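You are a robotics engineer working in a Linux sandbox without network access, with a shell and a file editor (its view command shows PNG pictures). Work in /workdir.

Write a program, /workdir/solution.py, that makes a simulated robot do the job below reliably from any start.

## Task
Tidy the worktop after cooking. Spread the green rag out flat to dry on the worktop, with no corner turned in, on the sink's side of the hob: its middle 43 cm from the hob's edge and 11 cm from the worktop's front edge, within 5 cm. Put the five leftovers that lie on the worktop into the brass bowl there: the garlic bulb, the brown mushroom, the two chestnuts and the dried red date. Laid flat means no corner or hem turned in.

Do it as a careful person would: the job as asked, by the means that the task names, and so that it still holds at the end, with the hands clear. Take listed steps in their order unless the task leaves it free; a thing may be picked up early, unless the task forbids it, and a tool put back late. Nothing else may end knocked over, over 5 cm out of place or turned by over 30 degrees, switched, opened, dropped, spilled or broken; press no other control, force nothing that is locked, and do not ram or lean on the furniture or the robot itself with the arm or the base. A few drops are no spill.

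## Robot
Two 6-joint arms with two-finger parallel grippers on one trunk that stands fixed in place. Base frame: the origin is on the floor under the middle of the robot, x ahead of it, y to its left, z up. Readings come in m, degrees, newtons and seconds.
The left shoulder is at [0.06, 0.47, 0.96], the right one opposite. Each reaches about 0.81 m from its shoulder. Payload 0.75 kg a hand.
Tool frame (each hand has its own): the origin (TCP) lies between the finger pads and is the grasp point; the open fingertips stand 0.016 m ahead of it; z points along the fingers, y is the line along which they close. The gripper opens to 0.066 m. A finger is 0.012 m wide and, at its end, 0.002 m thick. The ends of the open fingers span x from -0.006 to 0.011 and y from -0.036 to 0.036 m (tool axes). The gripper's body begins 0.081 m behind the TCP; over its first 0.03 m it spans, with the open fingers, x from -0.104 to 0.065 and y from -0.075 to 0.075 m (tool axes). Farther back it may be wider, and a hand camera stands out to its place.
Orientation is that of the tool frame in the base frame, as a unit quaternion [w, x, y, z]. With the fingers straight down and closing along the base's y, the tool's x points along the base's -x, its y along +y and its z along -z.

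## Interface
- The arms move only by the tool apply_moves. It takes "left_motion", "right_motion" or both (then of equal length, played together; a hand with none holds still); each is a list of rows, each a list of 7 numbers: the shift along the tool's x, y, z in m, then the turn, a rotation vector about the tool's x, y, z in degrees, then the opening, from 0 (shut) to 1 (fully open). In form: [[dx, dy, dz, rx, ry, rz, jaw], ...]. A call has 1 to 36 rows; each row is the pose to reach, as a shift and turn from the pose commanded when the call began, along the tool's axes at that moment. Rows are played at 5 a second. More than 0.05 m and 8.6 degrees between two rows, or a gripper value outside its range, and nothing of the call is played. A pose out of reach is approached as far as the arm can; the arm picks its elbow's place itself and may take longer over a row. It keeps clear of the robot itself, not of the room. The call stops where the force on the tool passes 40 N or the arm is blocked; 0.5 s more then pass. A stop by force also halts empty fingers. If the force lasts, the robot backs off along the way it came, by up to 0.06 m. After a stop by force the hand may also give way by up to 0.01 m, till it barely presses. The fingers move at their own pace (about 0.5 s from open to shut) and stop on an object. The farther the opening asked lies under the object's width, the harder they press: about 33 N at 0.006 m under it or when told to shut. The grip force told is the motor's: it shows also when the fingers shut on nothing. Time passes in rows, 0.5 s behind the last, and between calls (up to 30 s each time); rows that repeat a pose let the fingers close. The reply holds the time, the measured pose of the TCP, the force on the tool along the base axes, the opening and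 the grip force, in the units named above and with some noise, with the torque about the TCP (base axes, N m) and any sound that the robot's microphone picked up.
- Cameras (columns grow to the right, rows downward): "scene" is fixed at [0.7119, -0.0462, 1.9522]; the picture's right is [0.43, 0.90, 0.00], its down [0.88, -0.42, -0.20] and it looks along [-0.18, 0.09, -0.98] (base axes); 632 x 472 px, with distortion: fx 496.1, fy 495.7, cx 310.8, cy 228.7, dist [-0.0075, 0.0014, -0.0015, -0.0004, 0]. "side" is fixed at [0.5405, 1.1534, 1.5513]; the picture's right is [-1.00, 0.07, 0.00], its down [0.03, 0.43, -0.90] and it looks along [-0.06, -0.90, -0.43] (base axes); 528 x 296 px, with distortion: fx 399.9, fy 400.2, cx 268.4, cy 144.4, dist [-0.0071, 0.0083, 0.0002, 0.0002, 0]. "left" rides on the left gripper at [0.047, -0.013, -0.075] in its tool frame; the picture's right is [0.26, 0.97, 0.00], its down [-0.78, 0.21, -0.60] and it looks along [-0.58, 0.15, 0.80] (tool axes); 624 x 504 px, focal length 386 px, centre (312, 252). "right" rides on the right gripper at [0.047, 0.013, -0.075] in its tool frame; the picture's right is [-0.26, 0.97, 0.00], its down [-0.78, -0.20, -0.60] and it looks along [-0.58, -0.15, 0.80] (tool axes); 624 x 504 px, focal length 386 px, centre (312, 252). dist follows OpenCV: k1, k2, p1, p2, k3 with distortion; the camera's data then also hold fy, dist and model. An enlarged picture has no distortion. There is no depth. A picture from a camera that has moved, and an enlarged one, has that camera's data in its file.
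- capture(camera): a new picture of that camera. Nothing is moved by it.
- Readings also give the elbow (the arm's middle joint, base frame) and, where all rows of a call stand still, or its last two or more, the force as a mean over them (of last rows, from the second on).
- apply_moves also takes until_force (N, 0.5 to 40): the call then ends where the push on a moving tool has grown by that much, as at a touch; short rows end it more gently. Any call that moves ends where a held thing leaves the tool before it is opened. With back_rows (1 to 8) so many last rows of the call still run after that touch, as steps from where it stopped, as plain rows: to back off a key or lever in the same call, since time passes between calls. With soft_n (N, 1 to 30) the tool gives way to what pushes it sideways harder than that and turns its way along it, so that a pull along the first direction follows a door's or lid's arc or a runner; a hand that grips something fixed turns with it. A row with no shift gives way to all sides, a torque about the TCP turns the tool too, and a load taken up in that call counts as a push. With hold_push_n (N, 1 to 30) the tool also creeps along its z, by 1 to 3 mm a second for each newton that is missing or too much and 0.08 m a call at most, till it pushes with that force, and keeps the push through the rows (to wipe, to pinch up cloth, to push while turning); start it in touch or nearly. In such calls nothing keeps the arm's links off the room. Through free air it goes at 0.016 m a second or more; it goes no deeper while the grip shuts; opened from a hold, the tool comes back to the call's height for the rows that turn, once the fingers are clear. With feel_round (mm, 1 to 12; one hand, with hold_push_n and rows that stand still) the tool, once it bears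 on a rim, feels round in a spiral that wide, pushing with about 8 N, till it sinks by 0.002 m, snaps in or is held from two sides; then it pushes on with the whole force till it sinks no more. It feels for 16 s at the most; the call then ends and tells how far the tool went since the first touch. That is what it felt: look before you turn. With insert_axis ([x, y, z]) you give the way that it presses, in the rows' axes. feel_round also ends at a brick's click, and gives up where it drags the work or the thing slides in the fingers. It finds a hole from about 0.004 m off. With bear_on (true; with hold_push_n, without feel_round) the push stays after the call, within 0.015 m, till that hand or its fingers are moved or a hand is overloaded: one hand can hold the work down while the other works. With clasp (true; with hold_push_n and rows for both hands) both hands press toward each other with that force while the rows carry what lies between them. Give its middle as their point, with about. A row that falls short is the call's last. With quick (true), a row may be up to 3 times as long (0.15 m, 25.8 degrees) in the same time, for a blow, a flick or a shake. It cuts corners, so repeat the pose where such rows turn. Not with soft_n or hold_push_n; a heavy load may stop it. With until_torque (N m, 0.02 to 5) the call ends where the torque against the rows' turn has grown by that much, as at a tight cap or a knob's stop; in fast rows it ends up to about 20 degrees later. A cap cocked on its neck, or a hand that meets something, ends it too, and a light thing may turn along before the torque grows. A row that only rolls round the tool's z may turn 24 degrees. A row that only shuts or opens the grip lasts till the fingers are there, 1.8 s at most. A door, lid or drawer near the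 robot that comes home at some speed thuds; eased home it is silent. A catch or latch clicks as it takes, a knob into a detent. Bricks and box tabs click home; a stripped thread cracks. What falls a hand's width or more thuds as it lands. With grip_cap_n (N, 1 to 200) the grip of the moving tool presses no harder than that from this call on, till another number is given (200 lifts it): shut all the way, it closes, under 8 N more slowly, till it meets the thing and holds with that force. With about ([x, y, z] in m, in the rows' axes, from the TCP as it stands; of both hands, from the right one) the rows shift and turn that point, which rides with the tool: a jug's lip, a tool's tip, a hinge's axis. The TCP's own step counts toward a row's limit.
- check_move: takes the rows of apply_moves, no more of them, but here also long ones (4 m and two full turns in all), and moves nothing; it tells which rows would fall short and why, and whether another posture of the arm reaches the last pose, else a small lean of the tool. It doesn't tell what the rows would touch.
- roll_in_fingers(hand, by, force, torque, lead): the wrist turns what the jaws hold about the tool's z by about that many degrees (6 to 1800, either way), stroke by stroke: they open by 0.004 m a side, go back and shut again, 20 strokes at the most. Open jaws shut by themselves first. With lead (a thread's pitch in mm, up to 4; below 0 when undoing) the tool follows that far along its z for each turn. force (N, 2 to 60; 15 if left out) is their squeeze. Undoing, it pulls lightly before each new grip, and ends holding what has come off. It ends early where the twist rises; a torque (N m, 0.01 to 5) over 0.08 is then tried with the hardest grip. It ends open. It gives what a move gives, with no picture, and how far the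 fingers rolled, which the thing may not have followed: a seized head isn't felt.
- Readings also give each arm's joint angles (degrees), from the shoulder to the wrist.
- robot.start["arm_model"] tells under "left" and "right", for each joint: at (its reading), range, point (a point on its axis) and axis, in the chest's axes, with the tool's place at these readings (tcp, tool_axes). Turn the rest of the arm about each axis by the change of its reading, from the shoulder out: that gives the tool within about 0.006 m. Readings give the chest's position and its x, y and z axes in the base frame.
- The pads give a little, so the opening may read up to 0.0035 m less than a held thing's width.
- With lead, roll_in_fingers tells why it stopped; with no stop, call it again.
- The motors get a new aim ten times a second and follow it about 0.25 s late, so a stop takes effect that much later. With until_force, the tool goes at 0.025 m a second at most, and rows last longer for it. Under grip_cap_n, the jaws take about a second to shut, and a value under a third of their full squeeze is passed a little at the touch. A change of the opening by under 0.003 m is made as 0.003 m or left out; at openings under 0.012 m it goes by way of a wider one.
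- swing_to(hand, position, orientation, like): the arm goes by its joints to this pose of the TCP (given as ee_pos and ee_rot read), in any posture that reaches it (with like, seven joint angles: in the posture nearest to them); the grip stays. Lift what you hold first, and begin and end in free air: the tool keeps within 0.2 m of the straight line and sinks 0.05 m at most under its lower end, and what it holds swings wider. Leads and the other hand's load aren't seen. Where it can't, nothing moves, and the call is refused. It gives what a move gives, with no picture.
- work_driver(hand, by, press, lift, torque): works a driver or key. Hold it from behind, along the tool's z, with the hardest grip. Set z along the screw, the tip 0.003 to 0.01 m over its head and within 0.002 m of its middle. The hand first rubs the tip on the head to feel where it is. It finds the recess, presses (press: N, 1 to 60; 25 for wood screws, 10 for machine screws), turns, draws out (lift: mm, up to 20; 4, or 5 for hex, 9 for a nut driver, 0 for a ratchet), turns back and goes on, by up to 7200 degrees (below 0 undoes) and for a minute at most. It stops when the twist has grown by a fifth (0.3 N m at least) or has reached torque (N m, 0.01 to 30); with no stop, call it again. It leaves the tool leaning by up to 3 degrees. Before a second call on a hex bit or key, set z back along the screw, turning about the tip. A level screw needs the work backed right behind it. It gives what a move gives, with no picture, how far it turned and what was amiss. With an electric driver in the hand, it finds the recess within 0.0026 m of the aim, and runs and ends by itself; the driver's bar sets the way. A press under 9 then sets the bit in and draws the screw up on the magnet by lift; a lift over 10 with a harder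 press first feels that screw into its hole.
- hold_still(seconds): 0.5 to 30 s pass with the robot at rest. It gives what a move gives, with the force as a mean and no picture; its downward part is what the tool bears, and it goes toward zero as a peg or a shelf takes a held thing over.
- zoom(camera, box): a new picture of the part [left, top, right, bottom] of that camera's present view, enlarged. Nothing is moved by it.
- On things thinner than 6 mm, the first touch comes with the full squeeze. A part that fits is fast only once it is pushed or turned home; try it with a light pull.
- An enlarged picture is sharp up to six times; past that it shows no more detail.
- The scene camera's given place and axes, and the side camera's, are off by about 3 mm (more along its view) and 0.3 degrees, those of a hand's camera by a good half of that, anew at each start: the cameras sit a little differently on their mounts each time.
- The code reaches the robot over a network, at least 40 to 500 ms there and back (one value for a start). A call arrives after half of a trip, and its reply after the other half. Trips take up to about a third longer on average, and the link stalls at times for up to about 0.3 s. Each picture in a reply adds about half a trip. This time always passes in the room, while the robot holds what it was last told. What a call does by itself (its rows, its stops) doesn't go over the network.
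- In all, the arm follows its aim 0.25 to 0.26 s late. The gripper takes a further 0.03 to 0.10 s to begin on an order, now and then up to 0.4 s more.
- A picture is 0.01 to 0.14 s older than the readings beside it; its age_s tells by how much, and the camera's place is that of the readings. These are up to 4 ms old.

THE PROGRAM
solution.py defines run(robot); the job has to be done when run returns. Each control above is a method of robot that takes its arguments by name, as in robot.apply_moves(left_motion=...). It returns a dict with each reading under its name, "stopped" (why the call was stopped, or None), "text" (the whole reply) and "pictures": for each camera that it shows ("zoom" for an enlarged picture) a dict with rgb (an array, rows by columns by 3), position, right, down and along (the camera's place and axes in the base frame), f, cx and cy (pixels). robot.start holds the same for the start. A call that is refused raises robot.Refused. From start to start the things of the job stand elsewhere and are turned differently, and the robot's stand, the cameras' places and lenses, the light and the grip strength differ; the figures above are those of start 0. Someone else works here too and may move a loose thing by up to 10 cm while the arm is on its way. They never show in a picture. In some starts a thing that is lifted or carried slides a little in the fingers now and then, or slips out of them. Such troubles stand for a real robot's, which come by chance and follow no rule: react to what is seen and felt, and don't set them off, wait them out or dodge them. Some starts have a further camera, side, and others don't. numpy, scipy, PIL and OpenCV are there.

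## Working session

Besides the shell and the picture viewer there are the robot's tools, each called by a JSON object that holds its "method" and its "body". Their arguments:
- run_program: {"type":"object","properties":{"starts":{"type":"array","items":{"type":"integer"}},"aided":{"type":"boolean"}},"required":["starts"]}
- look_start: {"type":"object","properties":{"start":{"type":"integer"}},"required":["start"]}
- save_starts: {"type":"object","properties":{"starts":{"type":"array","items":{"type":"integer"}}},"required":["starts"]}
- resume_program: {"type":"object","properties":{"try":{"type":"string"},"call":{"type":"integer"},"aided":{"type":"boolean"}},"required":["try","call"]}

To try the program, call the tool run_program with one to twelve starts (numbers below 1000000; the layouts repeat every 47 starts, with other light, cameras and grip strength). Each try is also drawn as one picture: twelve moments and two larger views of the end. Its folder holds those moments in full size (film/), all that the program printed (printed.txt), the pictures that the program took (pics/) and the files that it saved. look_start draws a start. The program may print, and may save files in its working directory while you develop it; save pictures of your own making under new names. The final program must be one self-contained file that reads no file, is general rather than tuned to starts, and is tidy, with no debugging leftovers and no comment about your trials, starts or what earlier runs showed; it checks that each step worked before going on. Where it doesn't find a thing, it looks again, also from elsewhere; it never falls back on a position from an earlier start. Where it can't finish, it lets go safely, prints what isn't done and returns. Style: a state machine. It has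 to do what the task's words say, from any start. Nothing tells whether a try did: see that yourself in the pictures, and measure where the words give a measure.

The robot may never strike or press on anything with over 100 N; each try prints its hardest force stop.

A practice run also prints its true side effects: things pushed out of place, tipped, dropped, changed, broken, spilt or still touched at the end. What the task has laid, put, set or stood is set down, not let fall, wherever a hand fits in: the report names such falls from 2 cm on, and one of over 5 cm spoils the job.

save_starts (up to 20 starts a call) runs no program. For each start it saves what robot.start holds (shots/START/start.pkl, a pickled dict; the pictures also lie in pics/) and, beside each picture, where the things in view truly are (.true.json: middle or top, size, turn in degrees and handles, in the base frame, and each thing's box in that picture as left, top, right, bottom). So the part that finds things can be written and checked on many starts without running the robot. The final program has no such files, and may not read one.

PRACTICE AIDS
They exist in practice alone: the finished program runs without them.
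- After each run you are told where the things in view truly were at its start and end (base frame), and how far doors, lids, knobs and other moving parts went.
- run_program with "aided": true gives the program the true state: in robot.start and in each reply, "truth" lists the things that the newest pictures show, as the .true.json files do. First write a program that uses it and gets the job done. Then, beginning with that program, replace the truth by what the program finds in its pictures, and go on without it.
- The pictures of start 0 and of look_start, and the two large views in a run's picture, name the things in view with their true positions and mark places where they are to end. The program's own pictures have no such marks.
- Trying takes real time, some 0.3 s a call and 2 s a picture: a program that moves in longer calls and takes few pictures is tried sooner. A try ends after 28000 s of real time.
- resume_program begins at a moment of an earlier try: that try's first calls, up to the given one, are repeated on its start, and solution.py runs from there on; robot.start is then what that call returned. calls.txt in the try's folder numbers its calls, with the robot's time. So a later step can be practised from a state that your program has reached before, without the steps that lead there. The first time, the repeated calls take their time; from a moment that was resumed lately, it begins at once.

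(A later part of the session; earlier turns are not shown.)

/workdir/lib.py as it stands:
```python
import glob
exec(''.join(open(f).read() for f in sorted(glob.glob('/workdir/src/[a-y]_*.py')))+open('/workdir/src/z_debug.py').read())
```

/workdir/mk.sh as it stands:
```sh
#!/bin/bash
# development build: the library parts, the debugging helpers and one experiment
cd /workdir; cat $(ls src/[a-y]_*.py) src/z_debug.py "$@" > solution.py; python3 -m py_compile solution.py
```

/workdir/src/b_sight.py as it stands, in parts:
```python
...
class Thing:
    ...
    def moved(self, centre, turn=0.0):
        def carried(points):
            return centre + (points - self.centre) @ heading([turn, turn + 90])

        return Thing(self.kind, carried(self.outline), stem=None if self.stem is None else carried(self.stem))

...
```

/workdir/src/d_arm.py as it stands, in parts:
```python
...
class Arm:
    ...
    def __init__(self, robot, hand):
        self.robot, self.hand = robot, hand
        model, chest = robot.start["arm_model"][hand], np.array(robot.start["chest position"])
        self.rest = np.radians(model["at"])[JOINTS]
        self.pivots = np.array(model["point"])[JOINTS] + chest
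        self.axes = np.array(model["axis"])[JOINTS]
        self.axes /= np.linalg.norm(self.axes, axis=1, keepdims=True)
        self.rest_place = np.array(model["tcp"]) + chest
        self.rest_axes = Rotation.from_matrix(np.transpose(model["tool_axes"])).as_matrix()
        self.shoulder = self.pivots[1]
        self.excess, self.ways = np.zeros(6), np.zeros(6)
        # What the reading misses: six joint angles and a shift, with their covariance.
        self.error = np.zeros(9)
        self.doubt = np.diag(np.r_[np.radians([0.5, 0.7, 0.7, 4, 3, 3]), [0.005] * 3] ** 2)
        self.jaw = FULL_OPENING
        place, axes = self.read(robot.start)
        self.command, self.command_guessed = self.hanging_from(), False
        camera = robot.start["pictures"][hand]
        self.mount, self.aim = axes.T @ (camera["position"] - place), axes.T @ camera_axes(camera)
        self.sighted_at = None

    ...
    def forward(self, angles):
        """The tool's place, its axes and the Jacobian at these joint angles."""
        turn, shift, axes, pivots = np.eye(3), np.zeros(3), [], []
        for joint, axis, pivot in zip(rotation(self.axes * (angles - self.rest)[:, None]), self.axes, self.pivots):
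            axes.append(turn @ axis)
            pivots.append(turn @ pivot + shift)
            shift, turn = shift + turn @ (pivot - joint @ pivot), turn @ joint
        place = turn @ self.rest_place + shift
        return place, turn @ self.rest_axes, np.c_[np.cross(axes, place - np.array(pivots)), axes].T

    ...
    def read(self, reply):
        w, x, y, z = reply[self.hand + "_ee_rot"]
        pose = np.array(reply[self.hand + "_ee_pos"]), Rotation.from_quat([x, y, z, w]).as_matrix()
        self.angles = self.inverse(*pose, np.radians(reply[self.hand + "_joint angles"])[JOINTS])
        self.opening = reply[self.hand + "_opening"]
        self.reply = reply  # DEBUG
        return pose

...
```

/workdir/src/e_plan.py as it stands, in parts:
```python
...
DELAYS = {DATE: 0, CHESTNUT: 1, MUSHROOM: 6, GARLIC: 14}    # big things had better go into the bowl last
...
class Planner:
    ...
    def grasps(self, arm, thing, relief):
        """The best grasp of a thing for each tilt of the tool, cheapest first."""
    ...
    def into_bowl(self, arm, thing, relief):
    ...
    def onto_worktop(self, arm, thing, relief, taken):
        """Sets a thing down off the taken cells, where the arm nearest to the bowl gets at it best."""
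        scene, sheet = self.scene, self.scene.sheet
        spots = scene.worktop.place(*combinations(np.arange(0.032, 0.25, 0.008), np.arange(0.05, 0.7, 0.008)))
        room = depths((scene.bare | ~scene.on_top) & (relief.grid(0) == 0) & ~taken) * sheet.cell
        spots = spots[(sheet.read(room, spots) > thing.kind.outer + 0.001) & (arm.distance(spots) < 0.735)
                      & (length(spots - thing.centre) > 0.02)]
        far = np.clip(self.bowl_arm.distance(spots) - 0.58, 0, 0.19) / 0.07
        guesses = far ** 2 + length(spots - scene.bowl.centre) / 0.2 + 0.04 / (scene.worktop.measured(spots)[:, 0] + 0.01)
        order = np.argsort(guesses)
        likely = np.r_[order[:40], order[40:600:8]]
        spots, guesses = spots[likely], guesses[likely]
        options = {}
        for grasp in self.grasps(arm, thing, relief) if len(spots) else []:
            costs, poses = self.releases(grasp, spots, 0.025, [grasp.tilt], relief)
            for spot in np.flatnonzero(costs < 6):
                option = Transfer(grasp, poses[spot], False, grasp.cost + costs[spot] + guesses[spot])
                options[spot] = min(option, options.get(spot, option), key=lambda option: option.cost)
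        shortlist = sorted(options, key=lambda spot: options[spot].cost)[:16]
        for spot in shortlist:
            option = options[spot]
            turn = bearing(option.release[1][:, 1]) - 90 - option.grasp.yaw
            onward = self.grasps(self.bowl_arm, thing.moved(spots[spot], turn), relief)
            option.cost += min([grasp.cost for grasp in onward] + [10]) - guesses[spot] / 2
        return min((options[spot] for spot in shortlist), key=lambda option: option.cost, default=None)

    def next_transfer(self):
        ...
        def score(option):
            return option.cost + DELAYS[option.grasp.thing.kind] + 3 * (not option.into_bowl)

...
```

```bash
cd /workdir && python3 - <<'E'
p='src/e_plan.py';s=open(p).read()
s=s.replace('''            onward = self.grasps(self.bowl_arm, thing.moved(spots[spot], turn), relief)
            option.cost += min([grasp.cost for grasp in onward] + [10]) - guesses[spot] / 2
''','''            onward = self.into_bowl(self.bowl_arm, thing.moved(spots[spot], turn), relief)
            option.cost += min(onward.cost if onward else np.inf, 16) - guesses[spot] / 2
''')
s=s.replace("return option.cost + DELAYS[option.grasp.thing.kind] + 3 * (not option.into_bowl)","return option.cost + DELAYS[option.grasp.thing.kind]")
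open(p,'w').write(s)
E
(timeout 400 python3 t_plan.py $(seq 0 23) > /tmp/p1.txt 2>&1 & timeout 400 python3 t_plan.py $(seq 24 46) > /tmp/p2.txt 2>&1; wait); cat /tmp/p1.txt /tmp/p2.txt | sed 's/press\[[^]]*\] //' | cut -c1-250
```

```text
0 [0.01 0.01] 4s m:lw t32 s66 c6 @[ 32 338] | rag t36 sh[0 0] | d:rB t0 s-4 c2 h10 | c:rB t44 s59 c5 h19 | c:rB t52 s81 c8 h26 | m:rB t40 s59 c4 h32 | g:rB t20 s53 c5 h41
1 [-0.  0.] 7s m:rw t40 s75 c6 @[128  58] | rag t32 sh[0 0] | d:rB t0 s-16 c2 h10 | c:rB t44 s54 c4 h21 | m:rB t12 s48 c2 h23 | c:rB t52 s75 c8 h35 | g:rB t12 s67 c5 h49
2 [ 0.01 -0.1 ] 2s m:rw t40 s71 c5 @[ 56 106] | rag t40 sh[-10   0] | d:rB t0 s-37 c2 h9 | c:rB t24 s49 c3 h21 | c:rB t32 s60 c4 h24 | m:rB t0 s20 c2 h30 | g:rB t8 s57 c4 h38
3 [-0. -0.] 6s m:lw t48 s59 c7 @[ 32 330] | rag t36 sh[0 0] | d:rB t0 s-15 c2 h10 | c:rB t40 s60 c4 h19 | c:rB t52 s67 c6 h30 | m:rB t36 s62 c5 h39 | g:rB t12 s47 c5 h42
4 [ 0.   -0.04] 3s m:rw t44 s69 c5 @[ 64 114] | rag t40 sh[0 0] | d:rB t0 s-25 c2 h9 | c:rB t32 s59 c3 h20 | c:rB t44 s61 c5 h20 | m:rB t0 s43 c2 h24 | g:rB t8 s48 c4 h34
5 [ 0. -0.] 7s m:rw t40 s60 c4 @[ 64 114] | rag t36 sh[0 0] | d:rB t0 s-10 c2 h10 | c:rB t44 s56 c4 h21 | m:rB t4 s45 c2 h24 | c:rB t52 s76 c8 h34 | g:rB t16 s54 c5 h48
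6 [-0.  0.] 4s m:lw t48 s72 c8 @[ 32 330] | rag t32 sh[0 0] | d:rB t0 s-15 c2 h10 | c:rB t44 s55 c4 h19 | c:rB t52 s71 c7 h30 | m:rB t36 s56 c5 h39 | g:rB t12 s37 c5 h42
7 [0.   0.01] 4s m:lw t32 s59 c6 @[ 32 338] | rag t36 sh[0 0] | d:rB t0 s-5 c2 h10 | c:rB t44 s58 c5 h20 | c:rB t52 s80 c8 h29 | m:rB t40 s59 c5 h38 | g:rB t8 s54 c5 h40
8 [-0.  0.] 5s m:lw t44 s69 c7 @[ 32 338] | rag t32 sh[0 0] | d:rB t0 s-13 c2 h10 | c:rB t40 s63 c5 h19 | c:rB t52 s72 c7 h29 | m:rB t40 s60 c5 h38 | g:rB t12 s60 c5 h42
9 [ 0.   -0.04] 3s m:rw t48 s81 c7 @[104 130] | rag t40 sh[0 0] | d:rB t0 s-27 c2 h9 | c:rB t32 s58 c4 h19 | c:rB t44 s62 c5 h26 | m:rB t8 s55 c3 h33 | g:rB t24 s80 c8 h38
10 [ 0.01 -0.05] 2s m:rw t32 s59 c4 @[ 56 130] | rag t44 sh[0 0] | d:rB t0 s-23 c2 h9 | c:rB t32 s59 c3 h20 | c:rB t44 s61 c5 h26 | m:rB t8 s24 c3 h36 | g:rB t8 s51 c5 h40
11 [ 0. -0.] 4s m:lw t36 s47 c6 @[ 32 330] | rag t36 sh[0 0] | d:rB t0 s-11 c2 h10 | c:rB t44 s53 c4 h19 | c:rB t52 s74 c7 h29 | m:rB t40 s58 c5 h38 | g:rB t12 s59 c5 h41
12 [ 0.01 -0.1 ] 2s m:rw t44 s65 c5 @[120  58] | rag t40 sh[-10   0] | d:rB t0 s-34 c2 h10 | c:rB t24 s56 c3 h18 | c:rB t36 s53 c4 h27 | m:rB t4 s58 c3 h33 | g:rB t0 s34 c4 h40
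13 [ 0.05 -0.04] 5s m:lw t48 s53 c9 @[ 32 330] | rag t40 sh[0 0] | d:rB t0 s20 c2 h10 | c:rB t40 s65 c5 h20 | c:rB t52 s70 c7 h30 | m:rB t40 s56 c5 h40 | g:rB t20 s26 c6 h45
14 [ 0.05 -0.05] 6s m:rw t48 s83 c8 @[ 80 122] | rag t40 sh[0 0] | d:rB t0 s11 c2 h10 | c:rB t40 s55 c4 h19 | c:rB t48 s70 c6 h29 | m:rB t12 s53 c3 h39 | g:rB t20 s59 c5 h44
15 [ 0.01 -0.04] 3s m:rw t40 s69 c5 @[ 80 114] | rag t40 sh[0 0] | d:rB t0 s-19 c2 h9 | c:rB t32 s62 c4 h19 | c:rB t44 s64 c5 h28 | m:rB t4 s50 c3 h39 | g:rB t16 s54 c4 h42
16 [0.01 0.05] 7s m:lw t24 s50 c7 @[ 32 338] | rag t28 sh[0 0] | d:rB t0 s13 c3 h11 | c:rB t48 s83 c8 h25 | c:lB t0 s39 c8 h41 | m:lB t24 s55 c6 h50 | g:rB t36 s59 c7 h56
17 [0.   0.05] 4s m:lw t32 s60 c8 @[ 32 330] | rag t28 sh[0 0] | d:rB t0 s12 c3 h12 | c:rB t52 s74 c8 h25 | c:lB t0 s40 c8 h42 | m:lB t24 s55 c6 h45 | g:rB t8 s50 c6 h58
18 [0.   0.05] 5s m:lw t32 s58 c8 @[ 32 330] | rag t28 sh[0 0] | d:rB t0 s13 c3 h10 | c:rB t52 s76 c8 h25 | c:lB t0 s34 c8 h43 | m:lB t24 s52 c6 h52 | g:rB t16 s48 c6 h54
19 [-0.  0.] 4s m:lw t32 s64 c6 @[ 32 330] | rag t32 sh[0 0] | d:rB t0 s-11 c2 h10 | c:rB t40 s66 c4 h20 | c:rB t52 s75 c7 h27 | m:rB t36 s58 c5 h33 | g:rB t16 s51 c4 h41
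20 [-0.  0.] 4s m:lw t36 s60 c6 @[ 32 330] | rag t32 sh[0 0] | d:rB t0 s-14 c2 h10 | c:rB t40 s62 c4 h19 | c:rB t52 s71 c7 h30 | m:rB t36 s55 c5 h39 | g:rB t0 s45 c4 h41
21 [-0.    0.04] 5s m:lw t24 s43 c7 @[ 32 330] | rag t28 sh[0 0] | d:rB t0 s8 c3 h10 | c:rB t52 s68 c7 h25 | c:lB t0 s38 c7 h40 | m:lB t24 s58 c6 h50 | g:rB t12 s60 c7 h56
22 [-0.   -0.05] 2s m:rw t48 s62 c5 @[168  58] | rag t36 sh[0 0] | d:rB t0 s-32 c2 h9 | c:rB t32 s54 c3 h20 | c:rB t44 s56 c5 h26 | m:rB t16 s57 c3 h35 | g:rB t0 s39 c5 h41
23 [-0.  0.] 5s m:lw t36 s62 c6 @[ 32 330] | rag t32 sh[0 0] | d:rB t0 s-16 c2 h10 | c:rB t40 s61 c5 h21 | c:rB t52 s70 c6 h27 | m:rB t40 s57 c4 h31 | g:rB t36 s63 c6 h36
24 [-0.   -0.05] 3s m:rw t36 s65 c4 @[ 64 114] | rag t40 sh[0 0] | d:rB t0 s-32 c2 h9 | c:rB t32 s52 c3 h19 | c:rB t44 s54 c5 h19 | m:rB t0 s37 c2 h22 | g:rB t12 s57 c5 h40
25 [ 0.05 -0.  ] 7s m:lw t44 s59 c8 @[ 32 338] | rag t40 sh[0 0] | d:rB t0 s36 c3 h13 | c:rB t52 s65 c7 h26 | m:rB t48 s59 c5 h33 | c:lw t36 s35 c11 @[ 32 370] | c:rB t48 s67 c7 h33 | g:rB t40 s67 c7 h45
26 [0.05 0.  ] 8s m:lw t44 s43 c9 @[ 32 330] | rag t40 sh[0 0] | d:rB t0 s34 c3 h13 | c:rB t48 s72 c7 h26 | m:rB t48 s65 c6 h35 | c:lw t40 s27 c12 @[ 32 346] | c:rB t48 s60 c7 h42 | g:rB t20 s55 c6 h44
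27 [ 0.   -0.04] 2s m:rw t40 s63 c4 @[ 96 122] | rag t36 sh[0 0] | d:rB t0 s-25 c2 h9 | c:rB t32 s62 c4 h20 | c:rB t44 s64 c5 h20 | m:rB t8 s47 c2 h23 | g:rB t24 s55 c5 h35
28 [0. 0.] 6s m:rw t40 s71 c5 @[ 56 122] | rag t36 sh[0 0] | d:rB t0 s-8 c2 h10 | c:rB t44 s61 c4 h19 | m:rB t12 s17 c2 h24 | c:rB t52 s81 c8 h28 | g:rB t8 s52 c5 h42
29 [ 0.05 -0.05] 6s m:rw t40 s77 c6 @[96 58] | rag t40 sh[0 0] | d:rB t0 s18 c2 h10 | c:rB t40 s60 c4 h20 | c:rB t52 s63 c7 h27 | m:rB t12 s56 c3 h37 | g:rB t24 s59 c6 h45
30 [0.05 0.  ] 7s m:rw t40 s76 c6 @[ 72 122] | rag t40 sh[0 0] | d:rB t0 s30 c3 h13 | c:rB t52 s61 c6 h27 | m:rB t16 s53 c3 h22 | c:lw t36 s29 c11 @[ 32 354] | c:rB t48 s62 c7 h36 | g:rB t36 s59 c9 h51
31 [-0. -0.] 3s m:lw t48 s64 c7 @[ 32 338] | rag t36 sh[0 0] | d:rB t0 s-12 c2 h10 | c:rB t44 s54 c4 h22 | c:rB t52 s76 c7 h34 | m:rB t40 s61 c5 h43
32 [-0.  -0.1] 2s m:rw t36 s66 c3 @[ 96 122] | rag t40 sh[0 0] | d:rB t0 s-42 c1 h9 | c:rB t20 s59 c2 h21 | c:rB t32 s57 c4 h27 | m:rB t0 s54 c3 h35 | g:rB t16 s63 c5 h44
33 [ 0.  -0.1] 2s m:rw t36 s65 c3 @[128 130] | rag t40 sh[0 0] | d:rB t8 s-68 c1 h9 | c:rB t24 s51 c3 h21 | c:rB t32 s60 c4 h27 | m:rB t12 s45 c3 h31 | g:rB t0 s17 c4 h40
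34 [ 0.06 -0.05] 4s m:rw t52 s82 c9 @[ 88 122] | rag t40 sh[0 0] | d:rB t12 s-19 c2 h9 | c:rB t44 s55 c5 h20 | c:rB t52 s67 c7 h31 | m:rB t16 s58 c4 h42 | g:rB t12 s24 c6 h50
35 [-0.    0.01] 3s m:lw t32 s19 c6 @[ 32 330] | rag t32 sh[0 0] | d:rB t16 s-62 c2 h9 | c:rB t44 s58 c4 h19 | c:rB t52 s80 c8 h30 | m:rB t40 s63 c6 h40 | g:rB t16 s6 c5 h44
36 [0.05 0.01] 6s m:rw t44 s81 c9 @[ 48 106] | rag t40 sh[0 0] | d:rB t8 s9 c3 h12 | c:rB t52 s65 c7 h27 | m:rB t12 s48 c3 h19 | c:lw t36 s30 c12 @[ 32 346] | c:rB t48 s65 c8 h41 | g:rB t16 s54 c5 h48
37 [0.01 0.  ] 5s m:lw t36 s55 c6 @[ 32 330] | rag t36 sh[0 0] | d:rB t0 s-8 c2 h10 | c:rB t40 s67 c5 h18 | c:rB t52 s76 c8 h27 | m:rB t36 s54 c5 h36 | g:rB t4 s52 c4 h40
38 [-0.   -0.06] 2s m:rw t36 s66 c4 @[ 64 106] | rag t40 sh[0 0] | d:rB t0 s-34 c2 h9 | c:rB t28 s62 c4 h22 | c:rB t40 s63 c5 h27 | m:rB t0 s31 c3 h37 | g:rB t8 s56 c4 h41
39 [-0.  0.] 4s m:lw t32 s44 c6 @[ 32 330] | rag t36 sh[0 0] | d:rB t0 s-12 c2 h10 | c:rB t40 s65 c4 h20 | c:rB t52 s74 c7 h26 | m:rB t40 s56 c5 h31 | g:rB t28 s60 c6 h42
40 [0.01 0.06] 7s m:lw t28 s55 c9 @[ 32 330] | rag t28 sh[0 0] | d:rB t0 s22 c3 h15 | c:lB t0 s36 c8 h38 | c:lB t4 s56 c7 h48 | m:lB t24 s50 c7 h61 | g:rB t16 s49 c8 h68
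41 [-0.   -0.05] 2s m:rw t36 s59 c3 @[120 146] | rag t40 sh[0 0] | d:rB t0 s-32 c2 h9 | c:rB t32 s53 c3 h21 | c:rB t44 s54 c5 h29 | m:rB t12 s57 c3 h37 | g:rB t0 s43 c4 h41
42 [0.05 0.  ] 6s m:lw t52 s77 c12 @[ 32 330] | rag t40 sh[0 0] | d:rB t0 s30 c3 h13 | c:rB t52 s64 c7 h25 | m:rB t48 s64 c6 h30 | c:lB t20 s59 c11 h60 | g:rB t12 s62 c6 h56
43 [-0.  0.] 5s rag t36 sh[0 0] | d:rB t0 s-15 c2 h10 | c:rB t44 s55 c4 h22 | c:rB t52 s76 c7 h35 | m:rB t44 s69 c8 h43 | g:rB t4 s58 c5 h46
44 [0. 0.] 4s m:lw t32 s36 c6 @[ 32 330] | rag t36 sh[0 0] | d:rB t0 s-10 c2 h10 | c:rB t44 s58 c4 h17 | c:rB t52 s78 c8 h27 | m:rB t40 s60 c5 h35 | g:rB t0 s53 c5 h38
45 [0. 0.] 5s m:lw t32 s41 c6 @[ 32 330] | rag t36 sh[0 0] | d:rB t0 s-8 c2 h10 | c:rB t44 s55 c4 h19 | c:rB t52 s77 c7 h32 | m:rB t36 s62 c5 h41 | g:rB t32 s65 c7 h47
46 [ 0. -0.] 5s m:lw t32 s55 c6 @[ 32 338] | rag t36 sh[0 0] | d:rB t0 s-8 c2 h10 | c:rB t44 s57 c5 h20 | c:rB t52 s79 c8 h27 | m:rB t36 s57 c5 h34 | g:rB t16 s54 c5 h40
```

```bash
cd /workdir && ./mk.sh
```

```text
(no output)
```

{"method": "run_program", "body": {"starts": [149,184,160,148,172,157,158,181,177,183]}}

```text
start 149: the program crashed; ended at 0 s after 0 calls; force stops 0; side effects: none; picture: runs/010_start149/film.png
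truly, at the start (base frame, m): green rag middle [0.56, 0.299, 0.881], its own corners [[0.495, 0.359, 0.881], [0.528, 0.216, 0.881], [0.625, 0.239, 0.881], [0.591, 0.381, 0.881]], 100% lying open; worktop top [0.64, -0.1, 0.88], turned -90.0 degrees; dried jujube middle [0.485, -0.275, 0.888], turned -90.0 degrees; brass bowl middle [0.515, -0.114, 0.908], turned -90.0 degrees; garlic bulb middle [0.57, -0.231, 0.898], turned -177.0 degrees; shiitake mushroom middle [0.618, 0.031, 0.897], turned 33.0 degrees; chestnut middle [0.485, 0.075, 0.89], turned -90.0 degrees; chestnut middle [0.485, 0.13, 0.89], turned -90.0 degrees
truly, at the end (base frame, m): green rag middle [0.56, 0.299, 0.881], its own corners [[0.495, 0.359, 0.881], [0.528, 0.216, 0.881], [0.625, 0.239, 0.881], [0.591, 0.381, 0.881]], 100% lying open; worktop top [0.64, -0.1, 0.88], turned -90.0 degrees; dried jujube middle [0.485, -0.275, 0.888], turned -90.0 degrees; brass bowl middle [0.515, -0.114, 0.908], turned -90.0 degrees; garlic bulb middle [0.57, -0.231, 0.898], turned -177.0 degrees; shiitake mushroom middle [0.618, 0.031, 0.897], turned 33.0 degrees; chestnut middle [0.485, 0.075, 0.89], turned -90.0 degrees; chestnut middle [0.485, 0.13, 0.89], turned -90.0 degrees
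Traceback (most recent call last):
  File "solution.py", line 1392, in run
    try: _run(rec)
         ~~~~^^^^^
  File "solution.py", line 1344, in run
    Tidying(robot).run()
    ~~~~~~~~~~~~~~~~~~^^
  File "solution.py", line 1121, in run
    state = state()
  File "solution.py", line 1137, in begin
    arm.rest()
    ~~~~~~~~^^
TypeError: 'numpy.ndarray' object is not callable

start 184: the program crashed; ended at 0 s after 0 calls; force stops 0; side effects: none; picture: runs/010_start184/film.png
truly, at the start (base frame, m): green rag middle [0.56, 0.299, 0.881], its own corners [[0.495, 0.359, 0.881], [0.528, 0.216, 0.881], [0.625, 0.239, 0.881], [0.591, 0.381, 0.881]], 100% lying open; worktop top [0.64, -0.1, 0.88], turned -90.0 degrees; dried jujube middle [0.485, -0.275, 0.888], turned -90.0 degrees; brass bowl middle [0.515, -0.114, 0.908], turned -90.0 degrees; garlic bulb middle [0.556, -0.227, 0.898], turned 45.0 degrees; shiitake mushroom middle [0.626, -0.048, 0.897], turned -84.0 degrees; chestnut middle [0.485, 0.075, 0.89], turned -90.0 degrees; chestnut middle [0.485, 0.13, 0.89], turned -90.0 degrees
truly, at the end (base frame, m): green rag middle [0.56, 0.299, 0.881], its own corners [[0.495, 0.359, 0.881], [0.528, 0.216, 0.881], [0.625, 0.239, 0.881], [0.591, 0.381, 0.881]], 100% lying open; worktop top [0.64, -0.1, 0.88], turned -90.0 degrees; dried jujube middle [0.485, -0.275, 0.888], turned -90.0 degrees; brass bowl middle [0.515, -0.114, 0.908], turned -90.0 degrees; garlic bulb middle [0.556, -0.227, 0.898], turned 45.0 degrees; shiitake mushroom middle [0.626, -0.048, 0.897], turned -84.0 degrees; chestnut middle [0.485, 0.075, 0.89], turned -90.0 degrees; chestnut middle [0.485, 0.13, 0.89], turned -90.0 degrees
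Traceback (most recent call last):
  File "solution.py", line 1392, in run
    try: _run(rec)
         ~~~~^^^^^
  File "solution.py", line 1344, in run
    Tidying(robot).run()
    ~~~~~~~~~~~~~~~~~~^^
  File "solution.py", line 1121, in run
    state = state()
  File "solution.py", line 1137, in begin
    arm.rest()
    ~~~~~~~~^^
TypeError: 'numpy.ndarray' object is not callable

start 160: the program crashed; ended at 0 s after 0 calls; force stops 0; side effects: none; picture: runs/010_start160/film.png
truly, at the start (base frame, m): green rag middle [0.56, 0.299, 0.881], its own corners [[0.495, 0.359, 0.881], [0.528, 0.216, 0.881], [0.625, 0.239, 0.881], [0.591, 0.381, 0.881]], 100% lying open; worktop top [0.64, -0.1, 0.88], turned -90.0 degrees; dried jujube middle [0.485, -0.275, 0.888], turned -90.0 degrees; brass bowl middle [0.515, -0.114, 0.908], turned -90.0 degrees; garlic bulb middle [0.592, -0.256, 0.898], turned -142.0 degrees; shiitake mushroom middle [0.58, 0.059, 0.897], turned 140.0 degrees; chestnut middle [0.485, 0.075, 0.89], turned -90.0 degrees; chestnut middle [0.485, 0.13, 0.89], turned -90.0 degrees
truly, at the end (base frame, m): green rag middle [0.56, 0.299, 0.881], its own corners [[0.495, 0.359, 0.881], [0.528, 0.216, 0.881], [0.625, 0.239, 0.881], [0.591, 0.381, 0.881]], 100% lying open; worktop top [0.64, -0.1, 0.88], turned -90.0 degrees; dried jujube middle [0.485, -0.275, 0.888], turned -90.0 degrees; brass bowl middle [0.515, -0.114, 0.908], turned -90.0 degrees; garlic bulb middle [0.592, -0.256, 0.898], turned -142.0 degrees; shiitake mushroom middle [0.58, 0.059, 0.897], turned 140.0 degrees; chestnut middle [0.485, 0.075, 0.89], turned -90.0 degrees; chestnut middle [0.485, 0.13, 0.89], turned -90.0 degrees
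Traceback (most recent call last):
  File "solution.py", line 1392, in run
    try: _run(rec)
         ~~~~^^^^^
  File "solution.py", line 1344, in run
    Tidying(robot).run()
    ~~~~~~~~~~~~~~~~~~^^
  File "solution.py", line 1121, in run
    state = state()
  File "solution.py", line 1137, in begin
    arm.rest()
    ~~~~~~~~^^
TypeError: 'numpy.ndarray' object is not callable

start 148: the program crashed; ended at 0 s after 0 calls; force stops 0; side effects: none; picture: runs/010_start148/film.png
truly, at the start (base frame, m): green rag middle [0.56, 0.299, 0.881], its own corners [[0.495, 0.359, 0.881], [0.528, 0.216, 0.881], [0.625, 0.239, 0.881], [0.591, 0.381, 0.881]], 100% lying open; worktop top [0.64, -0.1, 0.88], turned -90.0 degrees; dried jujube middle [0.485, -0.275, 0.888], turned -90.0 degrees; brass bowl middle [0.515, -0.114, 0.908], turned -90.0 degrees; garlic bulb middle [0.578, -0.307, 0.898], turned 159.0 degrees; shiitake mushroom middle [0.545, 0.031, 0.897], turned -88.0 degrees; chestnut middle [0.485, 0.075, 0.89], turned -90.0 degrees; chestnut middle [0.485, 0.13, 0.89], turned -90.0 degrees
truly, at the end (base frame, m): green rag middle [0.56, 0.299, 0.881], its own corners [[0.495, 0.359, 0.881], [0.528, 0.216, 0.881], [0.625, 0.239, 0.881], [0.591, 0.381, 0.881]], 100% lying open; worktop top [0.64, -0.1, 0.88], turned -90.0 degrees; dried jujube middle [0.485, -0.275, 0.888], turned -90.0 degrees; brass bowl middle [0.515, -0.114, 0.908], turned -90.0 degrees; garlic bulb middle [0.578, -0.307, 0.898], turned 159.0 degrees; shiitake mushroom middle [0.545, 0.031, 0.897], turned -88.0 degrees; chestnut middle [0.485, 0.075, 0.89], turned -90.0 degrees; chestnut middle [0.485, 0.13, 0.89], turned -90.0 degrees
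Traceback (most recent call last):
  File "solution.py", line 1392, in run
    try: _run(rec)
         ~~~~^^^^^
  File "solution.py", line 1344, in run
    Tidying(robot).run()
    ~~~~~~~~~~~~~~~~~~^^
  File "solution.py", line 1121, in run
    state = state()
  File "solution.py", line 1137, in begin
    arm.rest()
    ~~~~~~~~^^
TypeError: 'numpy.ndarray' object is not callable

start 172: the program crashed; ended at 0 s after 0 calls; force stops 0; side effects: none; picture: runs/010_start172/film.png
truly, at the start (base frame, m): green rag middle [0.56, 0.299, 0.881], its own corners [[0.495, 0.359, 0.881], [0.528, 0.216, 0.881], [0.625, 0.24, 0.881], [0.591, 0.381, 0.881]], 100% lying open; worktop top [0.64, -0.1, 0.88], turned -90.0 degrees; dried jujube middle [0.485, -0.275, 0.888], turned -90.0 degrees; brass bowl middle [0.515, -0.114, 0.908], turned -90.0 degrees; garlic bulb middle [0.573, -0.227, 0.898], turned 155.0 degrees; shiitake mushroom middle [0.598, 0.003, 0.897], turned 15.0 degrees; chestnut middle [0.485, 0.075, 0.89], turned -90.0 degrees; chestnut middle [0.485, 0.13, 0.89], turned -90.0 degrees
truly, at the end (base frame, m): green rag middle [0.56, 0.299, 0.881], its own corners [[0.495, 0.359, 0.881], [0.528, 0.216, 0.881], [0.625, 0.24, 0.881], [0.591, 0.381, 0.881]], 100% lying open; worktop top [0.64, -0.1, 0.88], turned -90.0 degrees; dried jujube middle [0.485, -0.275, 0.888], turned -90.0 degrees; brass bowl middle [0.515, -0.114, 0.908], turned -90.0 degrees; garlic bulb middle [0.573, -0.227, 0.898], turned 155.0 degrees; shiitake mushroom middle [0.598, 0.003, 0.897], turned 15.0 degrees; chestnut middle [0.485, 0.075, 0.89], turned -90.0 degrees; chestnut middle [0.485, 0.13, 0.89], turned -90.0 degrees
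Traceback (most recent call last):
  File "solution.py", line 1392, in run
    try: _run(rec)
         ~~~~^^^^^
  File "solution.py", line 1344, in run
    Tidying(robot).run()
    ~~~~~~~~~~~~~~~~~~^^
  File "solution.py", line 1121, in run
    state = state()
  File "solution.py", line 1137, in begin
    arm.rest()
    ~~~~~~~~^^
TypeError: 'numpy.ndarray' object is not callable

start 157: the program crashed; ended at 0 s after 0 calls; force stops 0; side effects: none; picture: runs/010_start157/film.png
truly, at the start (base frame, m): green rag middle [0.56, 0.349, 0.881], its own corners [[0.495, 0.409, 0.881], [0.528, 0.266, 0.881], [0.625, 0.289, 0.881], [0.591, 0.431, 0.881]], 100% lying open; worktop top [0.64, -0.05, 0.88], turned -90.0 degrees; dried jujube middle [0.485, -0.225, 0.888], turned -90.0 degrees; brass bowl middle [0.515, -0.064, 0.908], turned -90.0 degrees; garlic bulb middle [0.638, -0.162, 0.898], turned 126.0 degrees; shiitake mushroom middle [0.564, 0.122, 0.897], turned 0.0 degrees; chestnut middle [0.485, 0.125, 0.89], turned -90.0 degrees; chestnut middle [0.485, 0.18, 0.89], turned -90.0 degrees
truly, at the end (base frame, m): green rag middle [0.56, 0.349, 0.881], its own corners [[0.495, 0.409, 0.881], [0.528, 0.266, 0.881], [0.625, 0.289, 0.881], [0.591, 0.431, 0.881]], 100% lying open; worktop top [0.64, -0.05, 0.88], turned -90.0 degrees; dried jujube middle [0.485, -0.225, 0.888], turned -90.0 degrees; brass bowl middle [0.515, -0.064, 0.908], turned -90.0 degrees; garlic bulb middle [0.638, -0.162, 0.898], turned 126.0 degrees; shiitake mushroom middle [0.564, 0.122, 0.897], turned 0.0 degrees; chestnut middle [0.485, 0.125, 0.89], turned -90.0 degrees; chestnut middle [0.485, 0.18, 0.89], turned -90.0 degrees
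Traceback (most recent call last):
  File "solution.py", line 1392, in run
    try: _run(rec)
         ~~~~^^^^^
  File "solution.py", line 1344, in run
    Tidying(robot).run()
    ~~~~~~~~~~~~~~~~~~^^
  File "solution.py", line 1121, in run
    state = state()
  File "solution.py", line 1137, in begin
    arm.rest()
    ~~~~~~~~^^
TypeError: 'numpy.ndarray' object is not callable

start 158: the program crashed; ended at 0 s after 0 calls; force stops 0; side effects: none; picture: runs/010_start158/film.png
truly, at the start (base frame, m): green rag middle [0.56, 0.349, 0.881], its own corners [[0.495, 0.409, 0.881], [0.528, 0.266, 0.881], [0.625, 0.289, 0.881], [0.591, 0.431, 0.881]], 100% lying open; worktop top [0.64, -0.05, 0.88], turned -90.0 degrees; dried jujube middle [0.485, -0.225, 0.888], turned -90.0 degrees; brass bowl middle [0.515, -0.064, 0.908], turned -90.0 degrees; garlic bulb middle [0.564, -0.233, 0.898], turned -87.0 degrees; shiitake mushroom middle [0.559, 0.049, 0.897], turned -51.0 degrees; chestnut middle [0.485, 0.125, 0.89], turned -90.0 degrees; chestnut middle [0.485, 0.18, 0.89], turned -90.0 degrees
truly, at the end (base frame, m): green rag middle [0.56, 0.349, 0.881], its own corners [[0.495, 0.409, 0.881], [0.528, 0.266, 0.881], [0.625, 0.289, 0.881], [0.591, 0.431, 0.881]], 100% lying open; worktop top [0.64, -0.05, 0.88], turned -90.0 degrees; dried jujube middle [0.485, -0.225, 0.888], turned -90.0 degrees; brass bowl middle [0.515, -0.064, 0.908], turned -90.0 degrees; garlic bulb middle [0.564, -0.233, 0.898], turned -87.0 degrees; shiitake mushroom middle [0.559, 0.049, 0.897], turned -51.0 degrees; chestnut middle [0.485, 0.125, 0.89], turned -90.0 degrees; chestnut middle [0.485, 0.18, 0.89], turned -90.0 degrees
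Traceback (most recent call last):
  File "solution.py", line 1392, in run
    try: _run(rec)
         ~~~~^^^^^
  File "solution.py", line 1344, in run
    Tidying(robot).run()
    ~~~~~~~~~~~~~~~~~~^^
  File "solution.py", line 1121, in run
    state = state()
  File "solution.py", line 1137, in begin
    arm.rest()
    ~~~~~~~~^^
TypeError: 'numpy.ndarray' object is not callable

start 181: the program crashed; ended at 0 s after 0 calls; force stops 0; side effects: none; picture: runs/010_start181/film.png
truly, at the start (base frame, m): green rag middle [0.56, 0.349, 0.881], its own corners [[0.495, 0.409, 0.881], [0.528, 0.266, 0.881], [0.625, 0.29, 0.881], [0.591, 0.431, 0.881]], 100% lying open; worktop top [0.64, -0.05, 0.88], turned -90.0 degrees; dried jujube middle [0.485, -0.225, 0.888], turned -90.0 degrees; brass bowl middle [0.515, -0.064, 0.908], turned -90.0 degrees; garlic bulb middle [0.575, -0.215, 0.898], turned 107.0 degrees; shiitake mushroom middle [0.597, 0.129, 0.897], turned -73.0 degrees; chestnut middle [0.485, 0.125, 0.89], turned -90.0 degrees; chestnut middle [0.485, 0.18, 0.89], turned -90.0 degrees
truly, at the end (base frame, m): green rag middle [0.56, 0.349, 0.881], its own corners [[0.495, 0.409, 0.881], [0.528, 0.266, 0.881], [0.625, 0.29, 0.881], [0.591, 0.431, 0.881]], 100% lying open; worktop top [0.64, -0.05, 0.88], turned -90.0 degrees; dried jujube middle [0.485, -0.225, 0.888], turned -90.0 degrees; brass bowl middle [0.515, -0.064, 0.908], turned -90.0 degrees; garlic bulb middle [0.575, -0.215, 0.898], turned 107.0 degrees; shiitake mushroom middle [0.597, 0.129, 0.897], turned -73.0 degrees; chestnut middle [0.485, 0.125, 0.89], turned -90.0 degrees; chestnut middle [0.485, 0.18, 0.89], turned -90.0 degrees
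Traceback (most recent call last):
  File "solution.py", line 1392, in run
    try: _run(rec)
         ~~~~^^^^^
  File "solution.py", line 1344, in run
    Tidying(robot).run()
    ~~~~~~~~~~~~~~~~~~^^
  File "solution.py", line 1121, in run
    state = state()
  File "solution.py", line 1137, in begin
    arm.rest()
    ~~~~~~~~^^
TypeError: 'numpy.ndarray' object is not callable

start 177: the program crashed; ended at 0 s after 0 calls; force stops 0; side effects: none; picture: runs/010_start177/film.png
truly, at the start (base frame, m): green rag middle [0.61, 0.299, 0.881], its own corners [[0.545, 0.359, 0.881], [0.578, 0.216, 0.881], [0.675, 0.24, 0.881], [0.641, 0.381, 0.881]], 100% lying open; worktop top [0.69, -0.1, 0.88], turned -90.0 degrees; dried jujube middle [0.535, -0.275, 0.888], turned -90.0 degrees; brass bowl middle [0.565, -0.114, 0.908], turned -90.0 degrees; garlic bulb middle [0.616, -0.277, 0.898], turned 155.0 degrees; shiitake mushroom middle [0.574, 0.002, 0.897], turned 108.0 degrees; chestnut middle [0.535, 0.075, 0.89], turned -90.0 degrees; chestnut middle [0.535, 0.13, 0.89], turned -90.0 degrees
truly, at the end (base frame, m): green rag middle [0.61, 0.299, 0.881], its own corners [[0.545, 0.359, 0.881], [0.578, 0.216, 0.881], [0.675, 0.24, 0.881], [0.641, 0.381, 0.881]], 100% lying open; worktop top [0.69, -0.1, 0.88], turned -90.0 degrees; dried jujube middle [0.535, -0.275, 0.888], turned -90.0 degrees; brass bowl middle [0.565, -0.114, 0.908], turned -90.0 degrees; garlic bulb middle [0.616, -0.277, 0.898], turned 155.0 degrees; shiitake mushroom middle [0.574, 0.002, 0.897], turned 108.0 degrees; chestnut middle [0.535, 0.075, 0.89], turned -90.0 degrees; chestnut middle [0.535, 0.13, 0.89], turned -90.0 degrees
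Traceback (most recent call last):
  File "solution.py", line 1392, in run
    try: _run(rec)
         ~~~~^^^^^
  File "solution.py", line 1344, in run
    Tidying(robot).run()
    ~~~~~~~~~~~~~~~~~~^^
  File "solution.py", line 1121, in run
    state = state()
  File "solution.py", line 1137, in begin
    arm.rest()
    ~~~~~~~~^^
TypeError: 'numpy.ndarray' object is not callable

start 183: the program crashed; ended at 0 s after 0 calls; force stops 0; side effects: none; picture: runs/010_start183/film.png
truly, at the start (base frame, m): green rag middle [0.61, 0.299, 0.881], its own corners [[0.545, 0.359, 0.881], [0.578, 0.216, 0.881], [0.675, 0.24, 0.881], [0.641, 0.381, 0.881]], 100% lying open; worktop top [0.69, -0.1, 0.88], turned -90.0 degrees; dried jujube middle [0.535, -0.275, 0.888], turned -90.0 degrees; brass bowl middle [0.565, -0.114, 0.908], turned -90.0 degrees; garlic bulb middle [0.606, -0.301, 0.898], turned -58.0 degrees; shiitake mushroom middle [0.624, -0.009, 0.897], turned 87.0 degrees; chestnut middle [0.535, 0.075, 0.89], turned -90.0 degrees; chestnut middle [0.535, 0.13, 0.89], turned -90.0 degrees
truly, at the end (base frame, m): green rag middle [0.61, 0.299, 0.881], its own corners [[0.545, 0.359, 0.881], [0.578, 0.216, 0.881], [0.675, 0.24, 0.881], [0.641, 0.381, 0.881]], 100% lying open; worktop top [0.69, -0.1, 0.88], turned -90.0 degrees; dried jujube middle [0.535, -0.275, 0.888], turned -90.0 degrees; brass bowl middle [0.565, -0.114, 0.908], turned -90.0 degrees; garlic bulb middle [0.606, -0.301, 0.898], turned -58.0 degrees; shiitake mushroom middle [0.624, -0.009, 0.897], turned 87.0 degrees; chestnut middle [0.535, 0.075, 0.89], turned -90.0 degrees; chestnut middle [0.535, 0.13, 0.89], turned -90.0 degrees
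Traceback (most recent call last):
  File "solution.py", line 1392, in run
    try: _run(rec)
         ~~~~^^^^^
  File "solution.py", line 1344, in run
    Tidying(robot).run()
    ~~~~~~~~~~~~~~~~~~^^
  File "solution.py", line 1121, in run
    state = state()
  File "solution.py", line 1137, in begin
    arm.rest()
    ~~~~~~~~^^
TypeError: 'numpy.ndarray' object is not callable
```

```bash
cd /workdir && sed -i 's/self.rest = np.radians/self.rest_angles = np.radians/; s/(angles - self.rest)/(angles - self.rest_angles)/' src/d_arm.py && sed -i 's/self\.rest_angles/self.model_angles/g; s/self\.rest_place/self.model_place/g; s/self\.rest_axes/self.model_axes/g' src/d_arm.py && grep -n "rest" src/*.py | grep -v "rests\|resting" ; ./mk.sh; python3 -m pyflakes solution.py 2>&1 | head
```

```text
src/b_sight.py:140:        """Seen from the bare stretch, the hob is the nearest band of dark glass."""
src/b_sight.py:176:        # In the bowl the small things form a heap, on which the big ones rest.
src/d_arm.py:200:    def rest(self):
src/e_plan.py:221:        """Sets a thing down off the taken cells, where the arm nearest to the bowl gets at it best."""
src/f_job.py:45:            arm.rest()
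src/f_job.py:83:                self.arm.rest()
src/f_job.py:94:        self.arm.rest()
src/f_job.py:218:        arm.rest()
python3.13: No module named pyflakes
```

{"method": "run_program", "body": {"starts": [149]}}

```text
start 149: the program ran to its end; ended at 246 s after 156 calls; force stops 0; side effects: none; picture: runs/011_start149/film.png
truly, at the start (base frame, m): green rag middle [0.56, 0.299, 0.881], its own corners [[0.495, 0.359, 0.881], [0.528, 0.216, 0.881], [0.625, 0.239, 0.881], [0.591, 0.381, 0.881]], 100% lying open; worktop top [0.64, -0.1, 0.88], turned -90.0 degrees; dried jujube middle [0.485, -0.275, 0.888], turned -90.0 degrees; brass bowl middle [0.515, -0.114, 0.908], turned -90.0 degrees; garlic bulb middle [0.57, -0.231, 0.898], turned -177.0 degrees; shiitake mushroom middle [0.618, 0.031, 0.897], turned 33.0 degrees; chestnut middle [0.485, 0.075, 0.89], turned -90.0 degrees; chestnut middle [0.485, 0.13, 0.89], turned -90.0 degrees
truly, at the end (base frame, m): green rag middle [0.582, 0.087, 0.881], its own corners [[0.531, 0.16, 0.881], [0.535, 0.012, 0.881], [0.633, 0.016, 0.881], [0.629, 0.161, 0.881]], 100% lying open; worktop top [0.64, -0.1, 0.88], turned -90.0 degrees; brass bowl middle [0.515, -0.114, 0.908], turned -90.0 degrees; garlic bulb middle [0.497, -0.135, 0.921], turned -113.0 degrees; shiitake mushroom middle [0.523, -0.096, 0.914], turned 77.0 degrees; chestnut middle [0.532, -0.126, 0.895], turned -131.0 degrees; chestnut middle [0.495, -0.107, 0.899], turned -114.0 degrees
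truly, parts that move: top kitchen drawer slides from 0 (shut) to 400 (open) mm: 0 at the start, 0 to 0 on the way, 0 at the end; tap lever turns from 0 (shut) to 55 (open) degrees: 0 at the start, 0 to 0 on the way, 0 at the end
The garlic isn't where it was.
The garlic isn't where it was.
The garlic isn't where it was.
The garlic isn't where it was.
The garlic isn't where it was.
The rag is laid out and the leftovers are in the bowl.
```

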